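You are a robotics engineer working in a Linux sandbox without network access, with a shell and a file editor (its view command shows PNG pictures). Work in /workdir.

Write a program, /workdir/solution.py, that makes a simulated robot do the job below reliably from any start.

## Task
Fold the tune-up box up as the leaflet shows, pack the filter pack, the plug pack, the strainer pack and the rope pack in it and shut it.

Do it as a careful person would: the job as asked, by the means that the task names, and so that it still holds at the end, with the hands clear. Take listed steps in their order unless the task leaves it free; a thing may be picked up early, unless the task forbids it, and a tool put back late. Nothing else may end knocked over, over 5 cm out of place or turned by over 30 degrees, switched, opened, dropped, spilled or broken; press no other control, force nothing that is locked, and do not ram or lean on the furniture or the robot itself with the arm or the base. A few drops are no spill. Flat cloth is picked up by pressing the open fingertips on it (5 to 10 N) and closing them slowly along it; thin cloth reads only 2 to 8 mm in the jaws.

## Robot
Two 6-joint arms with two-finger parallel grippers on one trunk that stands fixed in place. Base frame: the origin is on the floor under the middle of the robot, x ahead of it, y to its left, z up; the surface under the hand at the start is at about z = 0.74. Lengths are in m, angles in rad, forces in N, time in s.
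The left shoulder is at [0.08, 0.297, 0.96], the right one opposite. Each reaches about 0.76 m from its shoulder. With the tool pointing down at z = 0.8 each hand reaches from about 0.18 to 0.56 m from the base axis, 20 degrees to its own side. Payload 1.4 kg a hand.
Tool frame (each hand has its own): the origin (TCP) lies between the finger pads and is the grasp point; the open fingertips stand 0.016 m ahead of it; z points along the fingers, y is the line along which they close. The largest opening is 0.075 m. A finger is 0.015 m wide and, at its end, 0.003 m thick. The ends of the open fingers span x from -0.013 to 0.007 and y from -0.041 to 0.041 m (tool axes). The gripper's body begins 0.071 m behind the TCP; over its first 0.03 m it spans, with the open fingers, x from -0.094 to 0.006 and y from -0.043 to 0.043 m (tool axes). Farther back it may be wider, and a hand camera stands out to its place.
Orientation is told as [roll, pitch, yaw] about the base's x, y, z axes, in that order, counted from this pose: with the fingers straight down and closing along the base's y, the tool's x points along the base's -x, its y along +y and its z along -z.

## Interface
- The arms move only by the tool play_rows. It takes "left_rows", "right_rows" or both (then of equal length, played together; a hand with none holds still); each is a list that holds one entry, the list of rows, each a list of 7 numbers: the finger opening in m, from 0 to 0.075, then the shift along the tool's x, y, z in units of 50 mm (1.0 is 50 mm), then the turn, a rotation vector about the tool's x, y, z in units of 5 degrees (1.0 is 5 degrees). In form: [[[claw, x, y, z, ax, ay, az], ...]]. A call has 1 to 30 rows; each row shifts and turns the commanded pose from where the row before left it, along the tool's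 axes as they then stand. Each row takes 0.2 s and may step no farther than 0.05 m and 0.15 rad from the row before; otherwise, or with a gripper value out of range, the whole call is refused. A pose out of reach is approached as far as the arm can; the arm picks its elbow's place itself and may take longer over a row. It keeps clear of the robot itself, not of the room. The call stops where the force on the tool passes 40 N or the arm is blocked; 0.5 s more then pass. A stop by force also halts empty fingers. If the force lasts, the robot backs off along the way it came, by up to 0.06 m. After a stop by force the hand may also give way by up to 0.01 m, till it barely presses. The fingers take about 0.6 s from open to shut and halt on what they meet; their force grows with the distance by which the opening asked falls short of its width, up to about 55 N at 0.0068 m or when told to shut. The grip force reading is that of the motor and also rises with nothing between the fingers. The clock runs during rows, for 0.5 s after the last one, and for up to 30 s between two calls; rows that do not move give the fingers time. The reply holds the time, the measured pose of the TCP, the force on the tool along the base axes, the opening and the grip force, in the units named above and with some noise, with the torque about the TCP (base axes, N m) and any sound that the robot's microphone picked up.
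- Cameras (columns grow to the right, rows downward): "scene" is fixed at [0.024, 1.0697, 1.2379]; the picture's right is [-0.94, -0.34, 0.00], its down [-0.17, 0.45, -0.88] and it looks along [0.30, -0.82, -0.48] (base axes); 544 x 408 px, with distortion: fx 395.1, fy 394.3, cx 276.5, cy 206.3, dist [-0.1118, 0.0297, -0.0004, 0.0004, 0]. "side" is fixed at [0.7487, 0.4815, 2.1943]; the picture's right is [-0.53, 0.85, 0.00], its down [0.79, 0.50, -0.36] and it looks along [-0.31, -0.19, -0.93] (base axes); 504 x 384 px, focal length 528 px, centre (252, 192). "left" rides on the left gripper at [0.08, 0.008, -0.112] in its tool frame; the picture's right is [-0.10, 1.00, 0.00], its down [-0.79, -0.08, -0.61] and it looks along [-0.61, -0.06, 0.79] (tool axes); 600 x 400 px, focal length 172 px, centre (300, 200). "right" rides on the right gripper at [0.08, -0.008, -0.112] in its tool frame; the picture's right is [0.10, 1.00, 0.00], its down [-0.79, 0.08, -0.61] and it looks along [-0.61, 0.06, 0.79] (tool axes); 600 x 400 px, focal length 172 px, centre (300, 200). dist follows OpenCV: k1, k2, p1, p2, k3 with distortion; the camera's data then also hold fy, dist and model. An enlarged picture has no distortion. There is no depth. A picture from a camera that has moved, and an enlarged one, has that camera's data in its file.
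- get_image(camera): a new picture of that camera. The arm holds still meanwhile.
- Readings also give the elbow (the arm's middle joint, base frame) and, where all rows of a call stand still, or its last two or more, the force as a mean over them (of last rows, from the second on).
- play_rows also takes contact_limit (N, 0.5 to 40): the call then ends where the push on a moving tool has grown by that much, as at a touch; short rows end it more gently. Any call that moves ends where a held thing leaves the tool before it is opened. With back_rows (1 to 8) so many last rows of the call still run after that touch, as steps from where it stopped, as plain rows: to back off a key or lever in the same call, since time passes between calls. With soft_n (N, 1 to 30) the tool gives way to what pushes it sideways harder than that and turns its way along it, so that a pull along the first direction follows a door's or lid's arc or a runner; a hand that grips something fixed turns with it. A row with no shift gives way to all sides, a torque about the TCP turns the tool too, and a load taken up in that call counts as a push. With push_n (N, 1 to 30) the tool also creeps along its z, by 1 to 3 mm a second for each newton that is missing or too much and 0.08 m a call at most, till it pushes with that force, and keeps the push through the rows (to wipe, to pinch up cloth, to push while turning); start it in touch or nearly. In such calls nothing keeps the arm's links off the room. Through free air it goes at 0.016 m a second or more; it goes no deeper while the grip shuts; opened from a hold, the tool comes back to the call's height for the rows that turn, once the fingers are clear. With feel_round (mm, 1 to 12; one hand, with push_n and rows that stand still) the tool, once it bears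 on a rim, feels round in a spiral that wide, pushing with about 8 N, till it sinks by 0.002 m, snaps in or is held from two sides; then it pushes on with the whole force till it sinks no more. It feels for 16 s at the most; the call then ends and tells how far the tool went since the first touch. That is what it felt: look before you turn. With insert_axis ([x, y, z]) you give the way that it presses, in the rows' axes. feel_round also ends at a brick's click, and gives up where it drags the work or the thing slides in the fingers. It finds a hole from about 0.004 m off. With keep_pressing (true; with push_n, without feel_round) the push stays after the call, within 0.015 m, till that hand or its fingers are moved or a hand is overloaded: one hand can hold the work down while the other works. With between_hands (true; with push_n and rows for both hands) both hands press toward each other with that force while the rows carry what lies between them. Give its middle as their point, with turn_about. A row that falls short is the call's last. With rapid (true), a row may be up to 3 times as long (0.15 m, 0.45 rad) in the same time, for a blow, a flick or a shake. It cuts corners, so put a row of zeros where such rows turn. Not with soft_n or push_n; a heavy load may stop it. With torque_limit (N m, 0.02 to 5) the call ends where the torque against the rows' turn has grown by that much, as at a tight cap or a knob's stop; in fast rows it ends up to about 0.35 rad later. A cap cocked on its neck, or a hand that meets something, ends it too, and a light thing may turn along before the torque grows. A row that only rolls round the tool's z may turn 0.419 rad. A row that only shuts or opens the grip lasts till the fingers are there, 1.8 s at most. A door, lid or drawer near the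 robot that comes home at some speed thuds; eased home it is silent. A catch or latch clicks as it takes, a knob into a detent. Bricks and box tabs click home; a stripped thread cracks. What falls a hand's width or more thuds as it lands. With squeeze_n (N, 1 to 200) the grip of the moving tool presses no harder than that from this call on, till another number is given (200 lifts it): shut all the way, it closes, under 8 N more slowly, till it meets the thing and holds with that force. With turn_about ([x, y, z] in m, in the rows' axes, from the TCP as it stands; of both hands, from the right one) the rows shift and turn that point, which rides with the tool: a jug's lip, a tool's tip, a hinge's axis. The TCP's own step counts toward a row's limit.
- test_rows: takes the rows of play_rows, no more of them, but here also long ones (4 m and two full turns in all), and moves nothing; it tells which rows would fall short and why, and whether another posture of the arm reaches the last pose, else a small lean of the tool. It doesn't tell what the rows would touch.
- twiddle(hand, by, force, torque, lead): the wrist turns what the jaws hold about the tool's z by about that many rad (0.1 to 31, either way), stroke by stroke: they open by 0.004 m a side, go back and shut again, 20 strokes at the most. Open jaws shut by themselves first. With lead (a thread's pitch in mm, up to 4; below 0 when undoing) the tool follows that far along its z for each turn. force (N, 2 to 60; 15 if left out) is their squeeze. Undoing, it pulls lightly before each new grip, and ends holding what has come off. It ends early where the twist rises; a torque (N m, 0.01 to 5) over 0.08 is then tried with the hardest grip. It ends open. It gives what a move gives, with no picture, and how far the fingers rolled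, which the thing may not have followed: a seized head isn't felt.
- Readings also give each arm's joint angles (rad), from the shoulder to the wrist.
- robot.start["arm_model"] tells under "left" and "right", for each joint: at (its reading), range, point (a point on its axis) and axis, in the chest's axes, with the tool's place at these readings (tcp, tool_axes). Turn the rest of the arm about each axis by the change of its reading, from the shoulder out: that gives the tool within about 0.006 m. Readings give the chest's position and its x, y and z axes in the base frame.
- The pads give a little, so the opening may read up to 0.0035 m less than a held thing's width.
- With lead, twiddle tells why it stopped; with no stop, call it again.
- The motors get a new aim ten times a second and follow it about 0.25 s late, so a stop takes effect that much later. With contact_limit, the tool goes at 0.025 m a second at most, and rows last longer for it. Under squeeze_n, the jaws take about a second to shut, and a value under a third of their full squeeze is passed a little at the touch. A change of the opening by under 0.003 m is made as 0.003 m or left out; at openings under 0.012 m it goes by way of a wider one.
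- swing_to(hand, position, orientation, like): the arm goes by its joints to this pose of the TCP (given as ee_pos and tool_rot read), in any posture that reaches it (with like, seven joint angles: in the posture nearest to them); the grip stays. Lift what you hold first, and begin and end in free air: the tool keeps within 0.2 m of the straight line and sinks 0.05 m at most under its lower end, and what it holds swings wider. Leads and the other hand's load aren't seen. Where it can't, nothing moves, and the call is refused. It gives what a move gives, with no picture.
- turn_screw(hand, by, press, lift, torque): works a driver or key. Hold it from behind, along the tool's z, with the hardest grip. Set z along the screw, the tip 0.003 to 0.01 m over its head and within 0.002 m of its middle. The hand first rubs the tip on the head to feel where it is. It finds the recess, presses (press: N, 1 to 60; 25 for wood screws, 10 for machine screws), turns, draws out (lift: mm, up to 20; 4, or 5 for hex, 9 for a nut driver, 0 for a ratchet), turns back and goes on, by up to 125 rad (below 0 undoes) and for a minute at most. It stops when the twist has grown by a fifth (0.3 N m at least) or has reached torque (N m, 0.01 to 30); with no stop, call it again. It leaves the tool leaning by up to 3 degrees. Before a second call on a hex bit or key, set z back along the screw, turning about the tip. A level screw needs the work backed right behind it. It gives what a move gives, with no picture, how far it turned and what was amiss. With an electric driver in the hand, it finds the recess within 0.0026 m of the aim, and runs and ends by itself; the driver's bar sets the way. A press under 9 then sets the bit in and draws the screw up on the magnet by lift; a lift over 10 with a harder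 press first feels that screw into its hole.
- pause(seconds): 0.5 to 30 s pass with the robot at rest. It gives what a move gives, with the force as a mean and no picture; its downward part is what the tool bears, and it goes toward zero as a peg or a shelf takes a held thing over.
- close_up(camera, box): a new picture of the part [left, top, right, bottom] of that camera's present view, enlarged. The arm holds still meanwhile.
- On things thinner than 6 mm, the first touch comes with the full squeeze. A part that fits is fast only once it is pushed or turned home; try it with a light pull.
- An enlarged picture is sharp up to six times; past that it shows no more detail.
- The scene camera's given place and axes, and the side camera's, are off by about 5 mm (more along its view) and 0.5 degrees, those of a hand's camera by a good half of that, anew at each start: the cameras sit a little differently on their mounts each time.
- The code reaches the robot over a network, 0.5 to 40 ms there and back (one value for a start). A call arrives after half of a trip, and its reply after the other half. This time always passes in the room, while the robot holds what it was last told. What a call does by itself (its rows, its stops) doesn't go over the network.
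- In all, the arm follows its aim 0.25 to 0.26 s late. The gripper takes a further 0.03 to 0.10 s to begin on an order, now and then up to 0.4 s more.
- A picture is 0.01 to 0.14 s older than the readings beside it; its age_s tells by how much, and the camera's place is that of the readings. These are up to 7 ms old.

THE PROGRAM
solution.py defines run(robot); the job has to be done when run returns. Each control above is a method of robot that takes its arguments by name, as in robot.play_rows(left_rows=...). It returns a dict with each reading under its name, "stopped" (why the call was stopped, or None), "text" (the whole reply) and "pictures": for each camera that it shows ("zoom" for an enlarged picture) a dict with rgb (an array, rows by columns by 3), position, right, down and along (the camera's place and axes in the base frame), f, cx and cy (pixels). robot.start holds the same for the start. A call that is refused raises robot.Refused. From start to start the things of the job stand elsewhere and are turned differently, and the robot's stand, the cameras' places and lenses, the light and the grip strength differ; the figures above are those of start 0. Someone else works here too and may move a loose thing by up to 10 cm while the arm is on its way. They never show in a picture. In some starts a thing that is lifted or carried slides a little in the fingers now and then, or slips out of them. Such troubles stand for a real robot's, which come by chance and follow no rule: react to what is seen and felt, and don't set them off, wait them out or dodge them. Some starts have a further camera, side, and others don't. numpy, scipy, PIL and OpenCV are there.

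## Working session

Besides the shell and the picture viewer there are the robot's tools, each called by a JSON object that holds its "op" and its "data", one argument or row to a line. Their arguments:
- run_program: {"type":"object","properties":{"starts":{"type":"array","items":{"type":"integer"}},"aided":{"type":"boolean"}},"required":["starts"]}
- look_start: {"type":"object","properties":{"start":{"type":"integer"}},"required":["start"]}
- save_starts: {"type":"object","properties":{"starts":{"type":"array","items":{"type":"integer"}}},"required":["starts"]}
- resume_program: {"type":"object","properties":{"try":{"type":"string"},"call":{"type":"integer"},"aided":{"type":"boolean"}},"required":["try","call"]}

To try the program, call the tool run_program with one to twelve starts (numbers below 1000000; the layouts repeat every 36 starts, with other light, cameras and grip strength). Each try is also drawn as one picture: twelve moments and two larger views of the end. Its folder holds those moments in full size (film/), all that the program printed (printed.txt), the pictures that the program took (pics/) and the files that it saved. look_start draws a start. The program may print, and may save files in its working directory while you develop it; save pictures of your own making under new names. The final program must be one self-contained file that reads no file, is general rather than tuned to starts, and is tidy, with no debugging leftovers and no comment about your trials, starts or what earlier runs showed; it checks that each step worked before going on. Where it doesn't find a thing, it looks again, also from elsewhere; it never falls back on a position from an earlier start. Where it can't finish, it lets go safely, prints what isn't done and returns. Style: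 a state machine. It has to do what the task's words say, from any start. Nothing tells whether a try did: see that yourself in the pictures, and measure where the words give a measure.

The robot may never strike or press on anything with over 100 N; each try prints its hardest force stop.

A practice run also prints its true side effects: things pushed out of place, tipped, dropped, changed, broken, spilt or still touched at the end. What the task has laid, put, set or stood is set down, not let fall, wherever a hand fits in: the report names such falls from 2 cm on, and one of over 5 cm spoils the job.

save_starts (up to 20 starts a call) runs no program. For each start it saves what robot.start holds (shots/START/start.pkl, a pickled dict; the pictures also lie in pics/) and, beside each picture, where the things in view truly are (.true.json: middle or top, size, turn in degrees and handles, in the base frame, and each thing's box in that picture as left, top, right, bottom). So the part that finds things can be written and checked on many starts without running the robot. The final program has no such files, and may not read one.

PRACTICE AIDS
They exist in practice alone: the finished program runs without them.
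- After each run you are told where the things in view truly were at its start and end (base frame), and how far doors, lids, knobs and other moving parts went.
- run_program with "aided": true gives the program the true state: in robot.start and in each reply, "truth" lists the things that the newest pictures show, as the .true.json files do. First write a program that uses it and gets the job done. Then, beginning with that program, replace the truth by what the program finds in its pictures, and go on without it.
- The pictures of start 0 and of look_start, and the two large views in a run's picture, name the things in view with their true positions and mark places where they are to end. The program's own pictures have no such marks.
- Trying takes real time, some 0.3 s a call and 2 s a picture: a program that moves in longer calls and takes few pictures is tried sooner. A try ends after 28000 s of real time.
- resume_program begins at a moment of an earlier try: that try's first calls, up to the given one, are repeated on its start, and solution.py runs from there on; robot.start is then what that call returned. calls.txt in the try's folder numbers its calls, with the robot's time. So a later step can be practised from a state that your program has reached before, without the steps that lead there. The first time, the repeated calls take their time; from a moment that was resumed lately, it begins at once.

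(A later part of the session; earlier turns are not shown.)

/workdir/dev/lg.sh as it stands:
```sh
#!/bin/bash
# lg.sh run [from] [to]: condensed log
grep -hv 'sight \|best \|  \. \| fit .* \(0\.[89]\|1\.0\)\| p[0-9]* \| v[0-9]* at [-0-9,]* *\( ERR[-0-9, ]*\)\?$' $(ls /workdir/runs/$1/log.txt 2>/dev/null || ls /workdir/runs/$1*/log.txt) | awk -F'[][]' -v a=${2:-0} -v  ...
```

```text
truly, at the end (base frame, m): tune-up box middle [0.384, -0.025, 0.741], turned 2.0 degrees; filter pack middle [0.409, -0.054, 0.756], turned -179.0 degrees; tune-up box inside top [0.384, -0.024, 0.743], turned 2.0 degrees; plug pack middle [0.328, -0.052, 0.755], turned -88.0 degrees; strainer pack middle [0.346, 0.021, 0.757], turned 2.0 degrees; rope pack middle [0.427, 0.013, 0.755], turned -178.0 degrees; tune-up box left front ear middle [0.32, -0.111, 0.768], turned to 89.6 degrees (shut 90.0, open 0.0); tune-up box wall top middle [0.387, -0.109, 0.795], turned to 81.5 degrees (shut 90.0, open 0.0); tune-up box front wall middle [0.387, -0.112, 0.768], turned to 89.5 degrees (shut 90.0, open 0.0); tune-up box inner wall middle [0.387, -0.105, 0.769], turned to 97.6 degrees (shut 90.0, open 0.0); tune-up box lid flap middle [0.387, -0.101, 0.77], turned to 86.6 degrees (shut 90.0, open 0.0); tune-up box left back ear middle [0.314, 0.056, 0.768], turned to 89.5 degrees (shut 90.0, open 0.0); tune-up box right front ear middle [0.454, -0.106, 0.768], turned to 89.6 degrees (shut 90.0, open 0.0); tune-up box back wall middle [0.381, 0.062, 0.768], turned to 87.7 degrees (shut 90.0, open 0.0); tune-up box left side middle [0.288, -0.029, 0.768], turned to 89.9 degrees (shut 90.0, open 0.0); tune-up box left lid wing middle [0.292, -0.024, 0.772], turned to 89.8 degrees (shut 90.0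, open 0.0)
truly, parts that move: tune-up box left front ear turns from 90 (shut) to 0 (open) degrees: -0 at the start, -12.5 to 144 on the way, 89.6 at the end; tune-up box wall top turns from 90 (shut) to 0 (open) degrees: -0 at the start, -0 to 81.8 on the way, 81.5 at the end; tune-up box front wall turns from 90 (shut) to 0 (open) degrees: -0 at the start, -0.1 to 91.6 on the way, 89.5 at the end; tune-up box inner wall turns from 90 (shut) to 0 (open) degrees: -0 at the start, -0 to 121.7 on the way, 97.6 at the end; tune-up box left side turns from 90 (shut) to 0 (open) degrees: 0 at the start, 0 to 142.1 on the way, 89.9 at the end; tune-up box right front ear turns from 90 (shut) to 0 (open) degrees: -0 at the start, -5.5 to 145.2 on the way, 89.6 at the end; tune-up box right side turns from 90 (shut) to 0 (open) degrees: 0 at the start, 0 to 138.4 on the way, 89.4 at the end; tune-up box left back ear turns from 90 (shut) to 0 (open) degrees: 0 at the start, -12.7 to 138.6 on the way, 89.5 at the end
The box is folded, packed and shut.
END done 928

start 12: the program ran to its end; ended at 1486 s after 933 calls; force stops 0; side effects: none; picture: runs/118_start12/film.png
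truly, at the start (base frame, m): tune-up box middle [0.418, 0.307, 0.741], turned 9.0 degrees; filter pack middle [0.433, -0.122, 0.753], turned 108.0 degrees; tune-up box inside top [0.418, 0.308, 0.743], turned 9.0 degrees; plug pack middle [0.611, -0.142, 0.752], turned 5.0 degrees; strainer pack middle [0.599, -0.054, 0.754], turned -161.0 degrees; rope pack middle [0.501, 0.038, 0.752], turned -65.0 degrees; tune-up box left front ear middle [0.315, 0.175, 0.741], turned to -0.0 degrees (shut 90.0, open 0.0); tune-up box front wall middle [0.437, 0.195, 0.741], turned to -0.0 degrees (shut 90.0, open 0.0); tune-up box wall top middle [0.442, 0.165, 0.741], turned to -0.0 degrees (shut 90.0, open 0.0); tune-up box inner wall middle [0.447, 0.136, 0.741], turned to -0.0 degrees (shut 90.0, open 0.0); tune-up box left side middle [0.297, 0.286, 0.741], turned to 0.0 degrees (shut 90.0, open 0.0); tune-up box right front ear middle [0.558, 0.216, 0.741], turned to -0.0 degrees (shut 90.0, open 0.0); tune-up box left back ear middle [0.278, 0.397, 0.741], turned to 0.0 degrees (shut 90.0, open 0.0); tune-up box right side middle [0.54, 0.327, 0.741], turned to 0.0 degrees (shut 90.0, open 0.0); tune-up box back wall middle [0.4, 0.418, 0.741], turned to -0.0 degrees (shut 90.0, open 0.0); tune-up box right back ear middle [0.521, 0.438, 0.741], turned to 0.0 degrees (shut 90.0, open 0.0)
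truly, at the end (base frame, m): tune-up box middle [0.388, -0.004, 0.741], turned 1.0 degrees; filter pack middle [0.415, -0.028, 0.756], turned 1.0 degrees; tune-up box inside top [0.388, -0.002, 0.743], turned 1.0 degrees; plug pack middle [0.325, -0.029, 0.755], turned 91.0 degrees; strainer pack middle [0.352, 0.047, 0.757], turned -180.0 degrees; rope pack middle [0.432, 0.039, 0.755], turned -179.0 degrees; tune-up box lid flap middle [0.384, 0.261, 0.885], turned to 56.2 degrees (shut 90.0, open 0.0); tune-up box left lid wing middle [0.293, 0.184, 0.836], turned to 90.6 degrees (shut 90.0, open 0.0); tune-up box lid middle [0.385, 0.194, 0.817], turned to -1.1 degrees (shut 90.0, open 0.0); tune-up box right lid wing middle [0.476, 0.187, 0.836], turned to 94.3 degrees (shut 90.0, open 0.0); tune-up box left front ear middle [0.322, -0.088, 0.768], turned to 89.6 degrees (shut 90.0, open 0.0); tune-up box wall top middle [0.389, -0.087, 0.795], turned to 87.6 degrees (shut 90.0, open 0.0); tune-up box front wall middle [0.389, -0.091, 0.768], turned to 89.5 degrees (shut 90.0, open 0.0); tune-up box left back ear middle [0.32, 0.08, 0.768], turned to 86.0 degrees (shut 90.0, open 0.0); tune-up box back wall middle [0.386, 0.105, 0.757], turned to 34.9 degrees (shut 90.0, open 0.0); tune-up box inner wall middle [0.389, -0.084, 0.769], turned to 91.6 degrees (shut 90.0, open 0.0)
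truly, parts that move: tune-up box left front ear turns from 90 (shut) to 0 (open) degrees: -0 at the start, -6.7 to 136.3 on the way, 89.6 at the end; tune-up box front wall turns from 90 (shut) to 0 (open) degrees: -0 at the start, -0.1 to 90.9 on the way, 89.5 at the end; tune-up box wall top turns from 90 (shut) to 0 (open) degrees: -0 at the start, -0 to 88.7 on the way, 87.6 at the end; tune-up box inner wall turns from 90 (shut) to 0 (open) degrees: -0 at the start, -0.1 to 121.5 on the way, 91.6 at the end; tune-up box left side turns from 90 (shut) to 0 (open) degrees: 0 at the start, 0 to 139.2 on the way, 90.1 at the end; tune-up box right front ear turns from 90 (shut) to 0 (open) degrees: -0 at the start, -1.4 to 144.9 on the way, 89.6 at the end; tune-up box left back ear turns from 90 (shut) to 0 (open) degrees: 0 at the start, -6.8 to 142.9 on the way, 86 at the end; tune-up box right side turns from 90 (shut) to 0 (open) degrees: 0 at the start, 0 to 135.5 on the way, 89.1 at the end
shut_lid: the fingers found nothing to press on
shut_lid: the fingers found nothing to press on
shut_lid: the fingers found nothing to press on
shut_lid: the fingers found nothing to press on
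Not done: stopped at 'shut lid' (can't shut the lid).
END shut_lid 933

start 14: the program ran to its end; ended at 1652 s after 992 calls; force stops 0; side effects: none; picture: runs/118_start14/film.png
truly, at the start (base frame, m): tune-up box middle [0.522, 0.197, 0.741], turned 22.0 degrees; filter pack middle [0.368, -0.301, 0.753], turned -167.0 degrees; tune-up box inside top [0.521, 0.198, 0.743], turned 22.0 degrees; plug pack middle [0.603, -0.213, 0.752], turned 54.0 degrees; strainer pack middle [0.558, -0.091, 0.754], turned 44.0 degrees; rope pack middle [0.379, -0.093, 0.752], turned 19.0 degrees; tune-up box left side middle [0.408, 0.15, 0.741], turned to 0.0 degrees (shut 90.0, open 0.0); tune-up box left front ear middle [0.451, 0.046, 0.741], turned to -0.0 degrees (shut 90.0, open 0.0); tune-up box left back ear middle [0.365, 0.254, 0.741], turned to 0.0 degrees (shut 90.0, open 0.0); tune-up box front wall middle [0.565, 0.092, 0.741], turned to -0.0 degrees (shut 90.0, open 0.0); tune-up box wall top middle [0.576, 0.065, 0.741], turned to -0.0 degrees (shut 90.0, open 0.0); tune-up box inner wall middle [0.587, 0.037, 0.741], turned to -0.0 degrees (shut 90.0, open 0.0); tune-up box back wall middle [0.478, 0.302, 0.741], turned to -0.0 degrees (shut 90.0, open 0.0); tune-up box left lid wing middle [0.332, 0.362, 0.741], turned to 0.0 degrees (shut 90.0, open 0.0); tune-up box lid middle [0.437, 0.401, 0.741], turned to 0.0 degrees (shut 90.0, open 0.0); tune-up box right side middle [0.635, 0.244, 0.741], turned to 0.0 degrees (shut 90.0, open 0.0)
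truly, at the end (base frame, m): tune-up box middle [0.44, -0.033, 0.741], turned 20.0 degrees; filter pack middle [0.473, -0.054, 0.756], turned -160.0 degrees; plug pack middle [0.393, -0.074, 0.755], turned 110.0 degrees; strainer pack middle [0.391, -0.002, 0.757], turned 20.0 degrees; rope pack middle [0.469, 0.016, 0.755], turned 20.0 degrees; tune-up box left front ear middle [0.405, -0.134, 0.768], turned to 89.6 degrees (shut 90.0, open 0.0); tune-up box left side middle [0.349, -0.066, 0.768], turned to 89.8 degrees (shut 90.0, open 0.0); tune-up box left lid wing middle [0.353, -0.06, 0.772], turned to 93.9 degrees (shut 90.0, open 0.0); tune-up box wall top middle [0.468, -0.112, 0.795], turned to 81.8 degrees (shut 90.0, open 0.0); tune-up box front wall middle [0.47, -0.115, 0.768], turned to 89.5 degrees (shut 90.0, open 0.0); tune-up box inner wall middle [0.467, -0.108, 0.769], turned to 97.3 degrees (shut 90.0, open 0.0); tune-up box lid flap middle [0.466, -0.104, 0.769], turned to 86.3 degrees (shut 90.0, open 0.0); tune-up box back wall middle [0.41, 0.049, 0.768], turned to 87.7 degrees (shut 90.0, open 0.0); tune-up box left back ear middle [0.348, 0.022, 0.768], turned to 89.5 degrees (shut 90.0, open 0.0); tune-up box right back ear middle [0.475, 0.068, 0.768], turned to 89.7 degrees (shut 90.0, open 0.0); tune-up box lid middle [0.437, -0.026, 0.793], turned to 93.5 degrees (shut 90.0, open 0.0)
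truly, parts that move: tune-up box left side turns from 90 (shut) to 0 (open) degrees: 0 at the start, 0 to 132.3 on the way, 89.8 at the end; tune-up box left front ear turns from 90 (shut) to 0 (open) degrees: -0 at the start, -0 to 134.7 on the way, 89.6 at the end; tune-up box left back ear turns from 90 (shut) to 0 (open) degrees: 0 at the start, 0 to 141.1 on the way, 89.5 at the end; tune-up box front wall turns from 90 (shut) to 0 (open) degrees: -0 at the start, -0.1 to 91.1 on the way, 89.5 at the end; tune-up box wall top turns from 90 (shut) to 0 (open) degrees: -0 at the start, -0.3 to 82.1 on the way, 81.8 at the end; tune-up box inner wall turns from 90 (shut) to 0 (open) degrees: -0 at the start, -0.1 to 122.1 on the way, 97.3 at the end; tune-up box back wall turns from 90 (shut) to 0 (open) degrees: -0 at the start, -0.5 to 90.5 on the way, 87.7 at the end; tune-up box left lid wing turns from 90 (shut) to 0 (open) degrees: 0 at the start, 0 to 158.4 on the way, 93.9 at the end
make_room: the strainer pack is not in the fingers
pack: the arm was stopped on its way: stopped in row 8 (right hand): the held thing left the tool; the commanded pose is now the measured one
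The box is folded, packed and shut.
END done 992

start 28: the program ran to its end; ended at 1468 s after 907 calls; force stops 0; side effects: none; picture: runs/118_start28/film.png
truly, at the start (base frame, m): tune-up box middle [0.454, 0.271, 0.741], turned 4.0 degrees; filter pack middle [0.325, -0.029, 0.753], turned 21.0 degrees; tune-up box inside top [0.454, 0.273, 0.743], turned 4.0 degrees; plug pack middle [0.482, -0.013, 0.752], turned 72.0 degrees; strainer pack middle [0.503, -0.166, 0.754], turned -16.0 degrees; rope pack middle [0.34, -0.156, 0.752], turned 16.0 degrees; tune-up box left side middle [0.331, 0.263, 0.741], turned to 0.0 degrees (shut 90.0, open 0.0); tune-up box left front ear middle [0.339, 0.15, 0.741], turned to -0.0 degrees (shut 90.0, open 0.0); tune-up box left back ear middle [0.323, 0.375, 0.741], turned to 0.0 degrees (shut 90.0, open 0.0); tune-up box front wall middle [0.461, 0.158, 0.741], turned to -0.0 degrees (shut 90.0, open 0.0); tune-up box wall top middle [0.464, 0.128, 0.741], turned to -0.0 degrees (shut 90.0, open 0.0); tune-up box inner wall middle [0.465, 0.099, 0.741], turned to -0.0 degrees (shut 90.0, open 0.0); tune-up box back wall middle [0.446, 0.384, 0.741], turned to -0.0 degrees (shut 90.0, open 0.0); tune-up box left lid wing middle [0.326, 0.487, 0.741], turned to 0.0 degrees (shut 90.0, open 0.0); tune-up box right side middle [0.577, 0.279, 0.741], turned to 0.0 degrees (shut 90.0, open 0.0); tune-up box right front ear middle [0.584, 0.167, 0.741], turned to -0.0 degrees (shut 90.0, open 0.0)
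truly, at the end (base frame, m): tune-up box middle [0.368, -0.003, 0.741], turned 2.0 degrees; filter pack middle [0.396, -0.031, 0.756], turned 1.0 degrees; tune-up box inside top [0.368, -0.001, 0.743], turned 2.0 degrees; plug pack middle [0.31, -0.026, 0.755], turned 91.0 degrees; strainer pack middle [0.328, 0.046, 0.757], turned 1.0 degrees; rope pack middle [0.409, 0.038, 0.755], turned 1.0 degrees; tune-up box left front ear middle [0.303, -0.088, 0.768], turned to 89.6 degrees (shut 90.0, open 0.0); tune-up box left back ear middle [0.298, 0.079, 0.768], turned to 89.5 degrees (shut 90.0, open 0.0); tune-up box wall top middle [0.37, -0.086, 0.795], turned to 84.0 degrees (shut 90.0, open 0.0); tune-up box front wall middle [0.37, -0.09, 0.768], turned to 89.5 degrees (shut 90.0, open 0.0); tune-up box back wall middle [0.365, 0.085, 0.768], turned to 87.7 degrees (shut 90.0, open 0.0); tune-up box inner wall middle [0.37, -0.082, 0.769], turned to 95.2 degrees (shut 90.0, open 0.0); tune-up box lid flap middle [0.37, -0.078, 0.771], turned to 86.8 degrees (shut 90.0, open 0.0); tune-up box right back ear middle [0.433, 0.082, 0.768], turned to 89.6 degrees (shut 90.0, open 0.0); tune-up box right front ear middle [0.437, -0.084, 0.768], turned to 89.6 degrees (shut 90.0, open 0.0); tune-up box left side middle [0.271, -0.005, 0.768], turned to 90.2 degrees (shut 90.0, open 0.0)
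truly, parts that move: tune-up box left side turns from 90 (shut) to 0 (open) degrees: 0 at the start, 0 to 134.5 on the way, 90.2 at the end; tune-up box left front ear turns from 90 (shut) to 0 (open) degrees: -0 at the start, -0.4 to 141.8 on the way, 89.6 at the end; tune-up box left back ear turns from 90 (shut) to 0 (open) degrees: 0 at the start, -0.4 to 141.7 on the way, 89.5 at the end; tune-up box front wall turns from 90 (shut) to 0 (open) degrees: -0 at the start, -0.1 to 91.2 on the way, 89.5 at the end; tune-up box wall top turns from 90 (shut) to 0 (open) degrees: -0 at the start, -0 to 84.2 on the way, 84 at the end; tune-up box inner wall turns from 90 (shut) to 0 (open) degrees: -0 at the start, -0.1 to 121.8 on the way, 95.2 at the end; tune-up box back wall turns from 90 (shut) to 0 (open) degrees: -0 at the start, -0.2 to 90.5 on the way, 87.7 at the end; tune-up box left lid wing turns from 90 (shut) to 0 (open) degrees: 0 at the start, 0 to 153.2 on the way, 90.5 at the end
make_room: the strainer pack is not where it was
The box is folded, packed and shut.
END done 907

start 35: the program ran to its end; ended at 1626 s after 988 calls; force stops 0; side effects: none; picture: runs/118_start35/film.png
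truly, at the start (base frame, m): tune-up box middle [0.475, 0.153, 0.741], turned -9.0 degrees; filter pack middle [0.396, -0.191, 0.753], turned -114.0 degrees; tune-up box inside top [0.475, 0.155, 0.743], turned -9.0 degrees; plug pack middle [0.511, -0.18, 0.752], turned 45.0 degrees; strainer pack middle [0.305, -0.13, 0.754], turned 106.0 degrees; rope pack middle [0.511, -0.306, 0.752], turned -90.0 degrees; tune-up box left side middle [0.353, 0.172, 0.741], turned to 0.0 degrees (shut 90.0, open 0.0); tune-up box left front ear middle [0.336, 0.061, 0.741], turned to -0.0 degrees (shut 90.0, open 0.0); tune-up box front wall middle [0.457, 0.041, 0.741], turned to -0.0 degrees (shut 90.0, open 0.0); tune-up box left back ear middle [0.371, 0.283, 0.741], turned to 0.0 degrees (shut 90.0, open 0.0); tune-up box wall top middle [0.452, 0.012, 0.741], turned to -0.0 degrees (shut 90.0, open 0.0); tune-up box inner wall middle [0.448, -0.017, 0.741], turned to -0.0 degrees (shut 90.0, open 0.0); tune-up box back wall middle [0.493, 0.265, 0.741], turned to -0.0 degrees (shut 90.0, open 0.0); tune-up box left lid wing middle [0.399, 0.393, 0.741], turned to 0.0 degrees (shut 90.0, open 0.0); tune-up box right side middle [0.597, 0.134, 0.741], turned to 0.0 degrees (shut 90.0, open 0.0); tune-up box right front ear middle [0.579, 0.023, 0.741], turned to -0.0 degrees (shut 90.0, open 0.0)
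truly, at the end (base frame, m): tune-up box middle [0.364, -0.003, 0.741], turned -8.0 degrees; filter pack middle [0.383, -0.035, 0.756], turned 172.0 degrees; tune-up box inside top [0.365, -0.001, 0.743], turned -8.0 degrees; plug pack middle [0.306, -0.016, 0.755], turned 82.0 degrees; strainer pack middle [0.334, 0.05, 0.757], turned -8.0 degrees; rope pack middle [0.412, 0.029, 0.755], turned 172.0 degrees; tune-up box wall top middle [0.353, -0.085, 0.795], turned to 87.5 degrees (shut 90.0, open 0.0); tune-up box left back ear middle [0.309, 0.089, 0.768], turned to 89.5 degrees (shut 90.0, open 0.0); tune-up box left front ear middle [0.287, -0.076, 0.768], turned to 89.6 degrees (shut 90.0, open 0.0); tune-up box front wall middle [0.353, -0.089, 0.768], turned to 89.5 degrees (shut 90.0, open 0.0); tune-up box inner wall middle [0.354, -0.081, 0.769], turned to 91.8 degrees (shut 90.0, open 0.0); tune-up box lid flap middle [0.354, -0.077, 0.769], turned to 86.5 degrees (shut 90.0, open 0.0); tune-up box back wall middle [0.376, 0.084, 0.768], turned to 87.7 degrees (shut 90.0, open 0.0); tune-up box right front ear middle [0.42, -0.094, 0.768], turned to 89.6 degrees (shut 90.0, open 0.0); tune-up box right back ear middle [0.443, 0.071, 0.768], turned to 89.6 degrees (shut 90.0, open 0.0); tune-up box left lid wing middle [0.274, 0.014, 0.772], turned to 91.7 degrees (shut 90.0, open 0.0)
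truly, parts that move: tune-up box left side turns from 90 (shut) to 0 (open) degrees: 0 at the start, 0 to 136.6 on the way, 90.2 at the end; tune-up box left front ear turns from 90 (shut) to 0 (open) degrees: -0 at the start, -2.9 to 137 on the way, 89.6 at the end; tune-up box front wall turns from 90 (shut) to 0 (open) degrees: -0 at the start, -0.1 to 91.9 on the way, 89.5 at the end; tune-up box left back ear turns from 90 (shut) to 0 (open) degrees: 0 at the start, -3 to 138.6 on the way, 89.5 at the end; tune-up box wall top turns from 90 (shut) to 0 (open) degrees: -0 at the start, -0 to 89 on the way, 87.5 at the end; tune-up box inner wall turns from 90 (shut) to 0 (open) degrees: -0 at the start, -0.1 to 120.4 on the way, 91.8 at the end; tune-up box back wall turns from 90 (shut) to 0 (open) degrees: -0 at the start, -0.2 to 90.5 on the way, 87.7 at the end; tune-up box left lid wing turns from 90 (shut) to 0 (open) degrees: 0 at the start, 0 to 155.4 on the way, 91.7 at the end
The box is folded, packed and shut.
END done 988
```

```bash
cd /workdir; cat src/h_shut.py; W=190 dev/lg.sh 118_start12 850 | head -70
```

```text
from g_fold import *


# ---------------------------------------------------------------- shutting the lid

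RIDGE_TOP = (-82.5, 56.0)
LID_HALF_SHUT = 50.0
LID_TAKEN = 62.0
TUCK = ((63, 85), (64, 102), (66, 113), (72, 113), (77, 110))       # lid and flap while the flap goes in
SHUT = {"back": 89, "lid": 92, "flap": 88, "near wing": 90, "far wing": 90, "near back ear": 90, "far back ear": 90}
FRONT_WALL = ["front", "ridge", "inner", "near front ear", "far front ear"]


class Closer(Folder):
    def lid_pose(self, way, lid, back=90.0):
        """Closed fingers on the lid: the farther it is shut, the nearer to its hinge."""
        R, u = way
        spot = spot_on("lid", u, np.interp(lid, (15, LID_HALF_SHUT), (135, 45)))
        return self.touching(R, {"back": back, "lid": lid}, "lid", spot)

    def back_pose(self, way, back=90.0):
        R, u = way
        return self.touching(R, {"back": back}, "back", spot_on("back", u, 36))

    def corner_pose(self, way, lid, flap):
        """The pose and opening with one fingertip on the lid and the other on its flap."""
        side, pitch = way
        frames = self.estimate.frames(changes={"back": 90, "lid": lid, "flap": flap})
        tips = [apply(frames[panel], spot_on("flap", 0, out)) for panel, out in (("lid", -24), ("flap", 28))]
        along = frames["floor"][:3, 0]
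        R = aim(np.cross(tips[0] - tips[1], along), side * along) @ rot(Y, pitch)
        return tip_pose(R, np.mean(tips, 0), TIP_POINT), np.linalg.norm(tips[0] - tips[1])

    def ridge_pose(self, way):
        R = self.corner_pose(way, 90, 50)[0][:3, :3]
        return tip_pose(R, apply(self.estimate.box(), (0, *RIDGE_TOP)), TIP_POINT)

    def plan_shutting(self):
        """How the left hand pushes lid and back wall, and how the right one holds the front wall and the flap."""
        angles, yaw = self.estimate.angles(), heading(self.estimate.box()[:, 0])
        stages = [(angles["lid"], angles["back"]), (angles["lid"], 90), (30, 90), (LID_HALF_SHUT, 90)]
        blocks = [self.blocks({"lid": lid, "back": back}) for lid, back in stages]
        pushes, tucks = [], []
        for u, tilt, aside, camera in itertools.product((-30, 0), (30, 40), (-30, 0, 30), range(0, 360, 30)):
            way = leaning(tilt, yaw + 90 + aside, camera), u
            if posture("left", self.back_pose(way))[1] > 5:
                poses = [self.lid_pose(way, *stage) for stage in stages] + [self.back_pose(way)]
                ease = self.ease("left", poses, 0, ["back", "lid", "flap"], blocks + blocks[-1:])
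                pushes.append((ease, 0.05 * abs(u) + 0.03 * abs(aside), coarse_balls("left", poses[-2], 0), way))
        stages = ((LID_TAKEN, 55), TUCK[2], TUCK[-1], (91, -15))
        blocks = [self.blocks({"back": 90, "lid": lid, "flap": max(flap, 90 * (lid > 90))}) for lid, flap in stages]
        for way in itertools.product((-1, 1), (-20, -10, 0, 10, 20)):
            poses = [self.corner_pose(way, *stage)[0] for stage in stages] + [self.ridge_pose(way)]
            ease = self.ease("right", poses, 40, ["flap", "lid", *FRONT_WALL], blocks + blocks[-1:])
            if min(self.joint_room("right", T) for T in self.way_to_corner(way)[0]) > 8:
                tucks.append((ease, 0.15 * abs(way[1]), coarse_balls("right", poses[0], 55), way))
        rooms = [(min(a[0], b[0], ball_gap(a[2], b[2]) - ARMS_APART), a, b) for a in pushes for b in tucks]
        return self.best([(room - a[1] - b[1], (a[3], b[3])) for room, a, b in rooms if room >= 0], "shut the lid")

    def lower_lid(self, push, tuck):
        """The right hand holds the front wall while the left one raises the back wall and brings the wings in."""
        self.park("left")
        self.travel("right", shift(0, 0, 35) @ self.ridge_pose(tuck), grip=0)
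        self.look("right")
        self.bear_down("right", self.ridge_pose(tuck), 10)
        self.note("holding", "right")
        angles = self.estimate.angles()
        self.travel("left", self.lid_pose(push, angles["lid"], angles["back"] - 9) @ shift(0, 0, -30), grip=0)
        self.look("left")
        angles = self.estimate.angles()
        first = min(angles["lid"], LID_HALF_SHUT)
        self.disturbed("back", "lid", "flap")
        self.go("left", *[self.lid_pose(push, angles["lid"], back) for back in np.linspace(angles["back"] - 9, 90, 7)],
                *[self.lid_pose(push, lid) for lid in np.linspace(first, LID_HALF_SHUT, 8)], speed=70, settle=1)
        self.note("swept", "left")
        self.assume({"back": 90, "lid": LID_HALF_SHUT})

    def way_to_corner(self, tuck):
        """The right hand's poses from the front wall up round the flap, then along with the lid's corner; its opening."""
        T, gap = self.corner_pose(tuck, LID_TAKEN, np.clip(self.estimate.angles()["flap"] - 10, 50, 80))
        corners = [apply(self.estimate.frames(changes={"back": 90, "lid": lid})["lid"], PANELS["flap"][1])
                   for lid in np.linspace(LID_HALF_SHUT - 14, LID_TAKEN, 5)]
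        arc = [shift(corner - corners[-1]) @ T for corner in corners]
        aside = shift(-60 * self.estimate.box()[:3, 1]) @ self.ridge_pose(tuck)
        return [shift(0, 0, 20) @ aside, shift(0, 0, 100) @ aside, shift(0, 0, 15) @ arc[0]], arc, gap

    def take_corner(self, push, tuck):
        """The right hand takes the lid over at its flap, and the left one moves behind the back wall."""
        rise, arc, gap = self.way_to_corner(tuck)
        self.go("right", shift(0, 0, 12) @ self.where("right"), *rise, grip=[0, 0, gap, gap], speed=90, squeeze_n=200)
        self.rebase("right")
        self.go("right", *arc, speed=50, settle=1)
        self.note("taken", "left", "right")
        away = shift(0, 0, -22)
        self.go("left", self.where("left") @ away, self.back_pose(push, 70) @ away @ away, self.back_pose(push, 70),
                self.back_pose(push), speed=60, settle=1)
        self.note("backed", "left", "right")

    def tuck_flap(self, push, tuck):
        """Both hands make up for what the soft joints give way to the flap's spring."""
        extra = {hand: np.zeros(3) for hand in HANDS}
        for lid, flap in TUCK:
            T, gap = self.corner_pose(tuck, lid, flap)
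            goals = {"left": self.back_pose(push), "right": T}
            for _ in range(3):
                self.move({h: [shift(extra[h]) @ goals[h]] for h in HANDS}, grips={"right": gap}, speed=30, turn=20, settle=1)
                short = {h: apply(goals[h], TIP_POINT) - apply(self.where(h), TIP_POINT) for h in HANDS}
                self.note(f"tuck {lid} {flap} x={extra['left'][1]:.0f},{extra['right'][1]:.0f},{extra['right'][2]:.0f}", "left", "right")
                if max(map(np.linalg.norm, short.values())) < 2.0:
                    break
                extra = {h: np.clip(extra[h] + 0.9 * short[h], -20, 20) for h in HANDS}

    def press_home(self, push, tuck):
        for lid, flap in ((78, 70), (80, 25), (86, 0), (91, -15)):
            T, gap = self.corner_pose(tuck, lid, flap)
            self.move({"left": [self.back_pose(push)], "right": [T]}, grips={"right": gap}, speed=30, turn=20, settle=1)
            self.note(f"press {lid}", "left", "right")
        self.hands.pause(5)
        self.note("home", "right")
        self.lift_off("right")
        self.go("left", self.back_pose(push, 70), self.back_pose(push, 70) @ shift(0, 0, -60), speed=80)

    def shut(self, push, tuck):
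        self.lower_lid(push, tuck)
        self.take_corner(push, tuck)
        self.tuck_flap(push, tuck)
        self.press_home(push, tuck)
        self.assume(SHUT)
[852] 1374s == pack
[858] 1389s took rope | r -123,-345,7 F=-1,-1,1 g=48.7/13N
[859] 1390s == pack
[862] 1398s    v161 at 388,7,0 R=80/88 I=99/92
[863] 1398s held rope 1,3,0 0,0,0 10.1 0.61
[867] 1403s    !! stopped in row 2 (right hand): the force changed by as much as was asked; the  | r 41,37,13 F=3,2,2 g=49.0/13N
[867] 1403s down rope 3.6 | r 41,37,13 F=3,2,2 g=49.0/13N
[870] 1406s == pack
[870] 1406s == shut_lid
[872] 1412s    v164 at 389,8,-1 R=80/88 I=99/92
[879] 1419s RECOVER the fingers found nothing to press on
[886] 1426s    v167 at 383,1,-1 R=79/88 I=99/92
[886] 1426s == shut_lid
[888] 1432s    v168 at 389,2,-1 R=79/88 I=99/92
[895] 1439s RECOVER the fingers found nothing to press on
[902] 1446s    v171 at 383,-2,0 R=79/88 I=99/92
[902] 1446s == shut_lid
[904] 1452s    v172 at 388,-1,0 R=79/88 I=99/92
[910] 1458s RECOVER the fingers found nothing to press on
[917] 1465s    v175 at 383,-4,0 R=79/88 I=99/92
[917] 1465s == shut_lid
[919] 1472s    v176 at 388,-3,0 R=79/88 I=99/92
[926] 1479s RECOVER the fingers found nothing to press on
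[933] 1486s    v179 at 383,-7,0 R=79/88 I=99/92
[933] 1486s == shut_lid
[933] 1486s END shut_lid
```

```bash
cd /workdir; cat src/i_pack.py; grep -n "== pack" runs/118_start8/log.txt | head -3; awk -F'[][]' '$2>=790' runs/118_start8/log.txt | cut -c1-170 | head -90
```

```text
from h_shut import *


# ---------------------------------------------------------------- packing

SEATS = {"filter": (25, -30, 0), "plug": (-57, -24, 90), "strainer": (-38, 47, 0), "rope": (42, 37, 0)}
HANDY_PLACE = (370, -320)
PACK_SQUEEZE = 12.0
CARRY_HEIGHT = 68.0
WORK_AREAS = ((530, -290), (610, -170))        # far and right bounds of the room that the folding takes


def pack_balls(name, pose):
    """Balls that fill a pack."""
    half = half_size(name)
    radius = half.min()
    along, across = (np.linspace(radius - h, h - radius, math.ceil(h / radius)) for h in half[:2])
    return np.array([(*apply(pose, (a, b, 0)), radius + 1) for a in along for b in across])


def grasps_on(name):
    """Poses of the tool across a pack, each with its pitch."""
    return [(pitch, tip_pose(aim(-Z, side * X) @ rot(Y, pitch), (0, 0, 17 - half_size(name)[2]), (-3, 0, 6)))
            for side in (-1, 1) for pitch in range(-48, 37, 12)]


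def is_clear_of_walls(name, pose, margin):
    """Whether a pack, at a pose in the box, leaves room for the lid's wings and flap."""
    u, v, _ = apply(pose, CORNERS * half_size(name)).T
    return np.abs(u).max() <= 88 - margin and v.min() >= -75 + margin and v.max() <= 82 - margin


class Packer(Closer):
    def is_seated(self, name):
        return name in self.packed and is_clear_of_walls(name, self.packed[name][0], 0)

    def is_handy(self, name):
        return name in self.things and math.dist(self.pose_of(name)[:2, 3], HANDY_PLACE) < 60

    def is_free(self, name, pose, margin, blocks):
        """Whether a pack could lie there, over the table and clear of everything else."""
        balls = pack_balls(name, pose)
        gaps = [gap for n, gap in zip(blocks.names, blocks.gaps(balls)) if n != name]
        return min(map(self.inland, balls)) > 30 and min(gaps, default=99) > margin

    def seats(self, name):
        """Free places in the box: the planned one, or else the nearest others."""
        planned, box = SEATS[name], self.estimate.box()
        others = Blocks({n: block for n, block in self.blocks().blocks.items() if n in PACK_SIZES or n == "lid"})
        places = sorted(itertools.product(range(-70, 71, 5), range(-60, 66, 5), (0, 90)), key=lambda p: math.dist(p, planned))
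        poses = (planar(*place, CARD + half_size(name)[2]) for place in (planned, *places))
        free = (box @ pose for pose in poses if is_clear_of_walls(name, pose, 5) and self.is_free(name, box @ pose, 4, others))
        return [pose @ planar(0, 0, turn) for pose in itertools.islice(free, 10) for turn in (0, 180)]

    def parking_places(self, name):
        """Free places to the right of the work, the farthest first."""
        blocks = self.blocks()
        poses = (planar(x, y, yaw, TABLE_Z + half_size(name)[2]) for y in range(-480, -219, 25) for x in range(250, 611, 20)
                 for yaw in (0, 180, 90, 270))
        return [pose for pose in poses if not self.is_in_the_way(name, pose) and self.is_free(name, pose, 38, blocks)]

    def handy_places(self, name):
        """Free places from which the right hand takes a pack most easily, lying as it will in its seat."""
        blocks, yaw = self.blocks(), heading(self.estimate.box()[:, 0]) + SEATS[name][2]
        places = sorted(itertools.product(range(270, 491, 20), range(-460, -199, 20)), key=lambda p: math.dist(p, HANDY_PLACE))
        poses = (planar(*place, yaw + turn, TABLE_Z + half_size(name)[2]) for place in places for turn in (0, 180, 90, 270))
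        return list(itertools.islice((pose for pose in poses if self.is_free(name, pose, 38, blocks)), 60))

    @staticmethod
    def is_in_the_way(name, pose):
        x, y, _ = apply(pose, CORNERS * half_size(name)).T
        return any(x.min() < far and y.max() > right for far, right in WORK_AREAS)

    def plan_setting_down(self, hand, name, grasp, goals, blocks):
        """The first goal that the hand reaches with ease, else the easiest, as (ease, goal)."""
        rated = []
        for rank, goal in enumerate(goals):
            poses = [goal @ grasp, shift(0, 0, CARRY_HEIGHT) @ goal @ grasp]
            ease = self.ease(hand, poses, PACK_SIZES[name][1] - 2, [name, "table", "floor"], blocks, 5)
            rated.append((ease - min(rank // 2, 4), goal))
            if ease >= 4:
                break
        return max(rated, key=lambda option: option[0], default=(-99.0, None))

    def plan_packing(self):
        """Makes sure that the right hand reaches all the seats, and that the lid can then be shut."""
        for name in PACK_SIZES:
            goals, blocks = self.seats(name)[:2], self.blocks()
            for pitches in ((-24, -36), (-12, 0)):
                self.best([self.plan_setting_down("right", name, grasp, goals, blocks) for pitch, grasp in grasps_on(name)
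                           if pitch in pitches], f"pack the {name} pack")
        self.plan_shutting()

    def plan_taking(self, name, goals):
        """Picks a hand, a grasp and an opening that also serve for one of the goals."""
        pose, half = self.pose_of(name), half_size(name)
        blocks, rated = self.blocks(), []
        for hand, (pitch, grasp) in itertools.product(HANDS, grasps_on(name)):
            poses = [pose @ grasp, shift(0, 0, CARRY_HEIGHT) @ pose @ grasp]
            for spare in (26, 14):
                gap = min(OPEN, 2 * half[1] + spare)
                ease = self.ease(hand, poses, gap, [name, "floor"], blocks, 4)
                if ease >= 0:
                    ease += self.plan_setting_down(hand, name, grasp, goals, blocks)[0]
                    rated.append((ease + 0.3 * spare - 0.05 * abs(pitch) - 4 * (hand == "left"), (hand, grasp, gap)))
                    break
        return self.best(rated, f"take the {name} pack")

    def take(self, name, hand, grasp, gap):
        self.park(other(hand))
        self.travel(hand, shift(0, 0, 58) @ self.pose_of(name) @ grasp, grip=gap)
        self.see_pack(hand, name, self.pose_of(name))
        T = self.pose_of(name) @ grasp
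        self.home_in(hand, shift(0, 0, 32) @ T, within=2)
        if self.go(hand, T, settle=1, contact_limit=15):
            raise Trouble(f"the fingers met something beside the {name} pack")
        self.hands.set_grip(hand, 0, squeeze_n=PACK_SQUEEZE)
        self.note("#took " + name, hand)
        self.held = hand, name, inv(self.pose_of(name)) @ self.where(hand)
        self.forget(name)
        self.check_hold()
        self.rise(hand, CARRY_HEIGHT)
        self.check_hold()

    def holds_pack(self):
        return self.held is not None and abs(self.hands.gap(self.held[0]) - PACK_SIZES[self.held[1]][1]) < 7

    def check_hold(self):
        if not self.holds_pack():
            raise Trouble(f"the {self.held[1]} pack is not in the fingers")

    def set_down(self, goals, in_box):
        """Carries the held pack to one of the goals, lowers it until it bears, and lets go."""
        hand, name, grasp = self.held
        goal = self.best([self.plan_setting_down(hand, name, grasp, goals, self.blocks())], f"set the {name} pack down")
        box = self.estimate.box()
        self.travel(hand, shift(0, 0, CARRY_HEIGHT) @ goal @ grasp, load=pack_balls(name, inv(grasp)), speed=120)
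        self.check_hold()
        if in_box:
            self.look(hand)
            goal = self.estimate.box() @ inv(box) @ goal
        grasp = self.see_held(hand, name, grasp)
        for height, within in ((58, 2), (32, 1.5)) if in_box else ((32, 4),):
            self.home_in(hand, shift(0, 0, height) @ goal @ grasp, within=within)
            self.check_hold()
        stopped = self.go(hand, shift(0, 0, -12) @ goal @ grasp, settle=1, contact_limit=10)
        height = (self.where(hand) @ inv(grasp))[2, 3] - goal[2, 3]
        self.note(f"#down {name} {height:.1f}", hand)
        if height > 10 or (height < -9 and not stopped):
            raise Trouble(f"the {name} pack did not come to rest where it should")
        self.go(hand, shift(0, 0, 2) @ self.where(hand), grip=PACK_SIZES[name][1] + 7, settle=1, squeeze_n=200)
        self.held = None
        self.put(name, goal)
        self.rise(hand, 75)
        self.spot_packs(hand, [name])

    def plan_fetching(self, name):
        """Picks a hand, a pose of its closed fingertips on a pack, and a pull that brings it nearer to the right arm."""
        pose, blocks, rated = self.pose_of(name), self.blocks(), []
        top = apply(pose, half_size(name) * Z)
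        for hand in HANDS:
            outward = heading(top - arm_base(hand))
            pulls = [length * (rot(Z, outward + aside) @ -X) for aside in range(-60, 61, 20) for length in (70, 110, 150)]
            gains = [math.dist(top, arm_base("right")) - math.dist(top + pull, arm_base("right")) for pull in pulls]
            pulls = [(pull, gain) for pull, gain in zip(pulls, gains) if gain > 25
                     and all(self.is_free(name, shift(s * pull) @ pose, 5 + 20 * s, blocks) for s in (0.25, 0.5, 0.75, 1))]
            for tilt, camera in itertools.product((15, 30, 40, 50, 58, 65), (-100, -75, -50, 0, 50, 75, 100)):
                T = tip_pose(leaning(tilt, outward + 180, outward + 180 + camera), top, TIP_POINT)
                ease = self.ease(hand, [T, shift(0, 0, 40) @ T], 0, [name], blocks, 12)
                for pull, gain in pulls if ease >= 0 else ():
                    along = self.ease(hand, [shift(s * pull) @ T for s in (0.5, 1)], 0, [name], blocks)
                    rated.append((min(ease, along) + 0.1 * gain - 0.1 * tilt - 15 * (hand == "left"), (hand, T, pull)))
        return self.best(rated, f"reach the {name} pack")

    def fetch(self, name, hand, T, pull):
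        """Slides a pack that can't be gripped where it lies."""
        pose = self.pose_of(name)
        self.park(other(hand))
        self.travel(hand, shift(0, 0, 40) @ T, grip=0)
        self.see_pack(hand, name, pose)
        self.stroke(hand, shift(self.pose_of(name)[:3, 3] - pose[:3, 3]) @ T, pull, 6)
        self.put(name, shift(pull) @ self.pose_of(name))
        if self.spot_packs(hand, [name]):
            self.find_packs([name])
687:[820] 1301s == pack
692:[828] 1320s == pack
701:[839] 1336s == pack
[790] 1257s roll 39 | l -114,236,24 F=2,-1,0 g=55.0/0N
[794] 1260s fit l+s 24 0.89 d=-1,-1,0
[794] 1260s    v146 at 438,-18,21 nW=41/40
[794] 1260s == fold_lid_edges
[794] 1260s best fold the near wing: 13.9
[796] 1263s fit l 0 0.83 d=0,-1,0
[796] 1263s    v147 at 438,-19,21 
[800] 1268s touched -3 | l -97,219,5 F=-6,3,21 g=74.4/0N
[801] 1269s pressed | l -98,220,4 F=-3,2,26 g=74.6/0N
[802] 1271s roll 18 {nW=86} | l -83,220,11 F=1,2,27 g=49.0/1N
[803] 1272s roll 35.0 {nW=118} | l -72,219,13 F=4,0,24 g=32.2/0N
[804] 1273s roll 35.0 {nW=143} | l -66,218,10 F=2,1,19 g=17.8/1N
[805] 1283s held {nW=153} | l -66,218,8 F=0,0,16 g=12.6/4N
[806] 1286s roll 12 {nW=91} | l -97,218,13 F=1,1,17 g=68.0/0N
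[809] 1288s fit l+s 24 0.88 d=1,2,0
[809] 1288s    v149 at 439,-17,21 nW=90/91
[809] 1288s == fold_lid_edges
[809] 1288s == set_tray_down
[809] 1288s best tip the tray: -6.8
[811] 1290s fit l 0 0.90 d=0,-2,0
[811] 1290s    v150 at 438,-19,21 
[814] 1294s gripped | l -96,30,72 F=1,-1,1 g=2.0/50N
[815] 1298s tilt 0 <moved 5,-19,1> | l -98,-6,28 F=0,2,4 g=2.0/51N
[816] 1299s set <moved -1,2,0> | l -97,-4,28 F=-1,5,5 g=2.0/51N
[817] 1300s opened | l -98,-4,27 F=-1,3,0 g=30.0/0N
[820] 1301s fit l+s 24 0.98 d=0,-4,1
[820] 1301s    v152 at 438,-23,22 B=35/35
[820] 1301s == set_tray_down
[820] 1301s best pack the filter pack: 5.0
[820] 1301s best pack the filter pack: 5.0
[820] 1301s best pack the plug pack: 5.0
[820] 1301s best pack the plug pack: 5.0
[820] 1301s best pack the strainer pack: 5.0
[820] 1301s best pack the strainer pack: 5.0
[820] 1301s best pack the rope pack: 5.0
[820] 1301s best pack the rope pack: 5.0
[820] 1301s best shut the lid: 13.5
[820] 1301s == pack
[820] 1301s best take the filter pack: 16.2
[823] 1312s sight r filter 295,-479,90 m1.7 p1.00 g1.1
[823] 1312s    p153 filter off by -1,-5 0
[827] 1319s took filter | r -302,-371,6 F=1,1,0 g=51.2/11N
[828] 1320s == pack
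[828] 1320s best set the filter pack down: 5.0
[831] 1329s fit r 0 0.89 d=0,1,0
[831] 1329s    v154 at 438,-22,21 
[832] 1329s held filter -3,0,0 0,0,0 5.8 0.67
[836] 1334s    !! stopped in row 2 (right hand): the force changed by as much as was asked; the  | r 26,-28,11 F=1,1,1 g=51.0/11N
[836] 1334s down filter 4.0 | r 26,-28,11 F=1,1,1 g=51.0/11N
[839] 1336s sight r filter 475,-39,21 m0.7 p0.92 g1.2
[839] 1336s    p156 filter off by 5,-2 -0
[839] 1336s == pack
[839] 1336s best take the plug pack: 16.8
[841] 1340s sight r plug 452,-481,91 m1.2 p1.00 g1.1
[841] 1340s    p157 plug off by -1,-5 0
[845] 1348s took plug | r -150,-427,10 F=-1,2,1 g=0.0/39N
[845] 1348s RECOVER the plug pack is not in the fingers
[852] 1356s fit s+l+r 130 0.96 d=1,0,0
[852] 1356s    v160 at 439,-22,22 
[853] 1356s sight s strainer 376,-482,82 m5.3 p0.64 g1.2
[854] 1356s sight s strainer 377,-484,88 m0.7 p0.61 g0.5
[854] 1356s    p162 strainer off by -2,-7 -3
[854] 1356s sight s rope 516,-369,149 m0.5 p1.00 g1.5
[854] 1356s    p161 rope off by 0,-6 -0
[855] 1356s sight s plug 455,-529,55 m3.9 p0.53 g1.3
[856] 1356s sight s plug 467,-535,82 m3.8 p0.64 g0.5
[858] 1363s sight r plug 476,-535,92 m1.2 p1.00 g2.4
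[858] 1363s    p165 plug off by 1,-7 -2
[858] 1363s == pack
[858] 1363s best take the plug pack: 16.8
[860] 1366s sight r plug 473,-535,94 m1.4 p1.00 g1.1
[860] 1366s    p166 plug off by -2,-7 0
[864] 1374s took plug | r -156,-484,7 F=-2,2,0 g=24.4/14N
[865] 1375s == pack
[865] 1375s best set the plug pack down: 5.0
[867] 1382s fit r 0 0.82 d=-1,0,0
[867] 1382s    v167 at 438,-22,22 
[868] 1382s held plug 11,3,0 0,0,0 7.0 0.67
[872] 1388s    !! stopped in row 2 (right hand): the force changed by as much as was asked; the  | r -58,-30,14 F=0,0,1 g=24.4/14N
[872] 1388s down plug 5.3 | r -58,-30,14 F=0,0,1 g=24.4/14N
[875] 1390s sight r plug 393,-66,112 m5.1 p0.83 g1.3
[875] 1390s sight r plug 433,-38,90 m45.3 p1.00 g1.2
[876] 1390s sight r plug 399,-65,105 m7.4 p0.69 g0.6
[876] 1390s sight r plug 480,-58,-162 m3.9 p0.36 g0.7
[876] 1390s sight r plug 485,-58,48 m20.5 p1.00 g0.7
[877] 1390s sight r plug 394,-64,111 m1.7 p0.53 g0.7
[877] 1390s sight r plug 477,-57,18 m4.2 p0.36 g0.7
[877] 1390s sight r plug 491,-28,73 m37.8 p1.00 g0.7
[877] 1390s    p171 plug off by 2,-2 -1
[877] 1390s == pack
```

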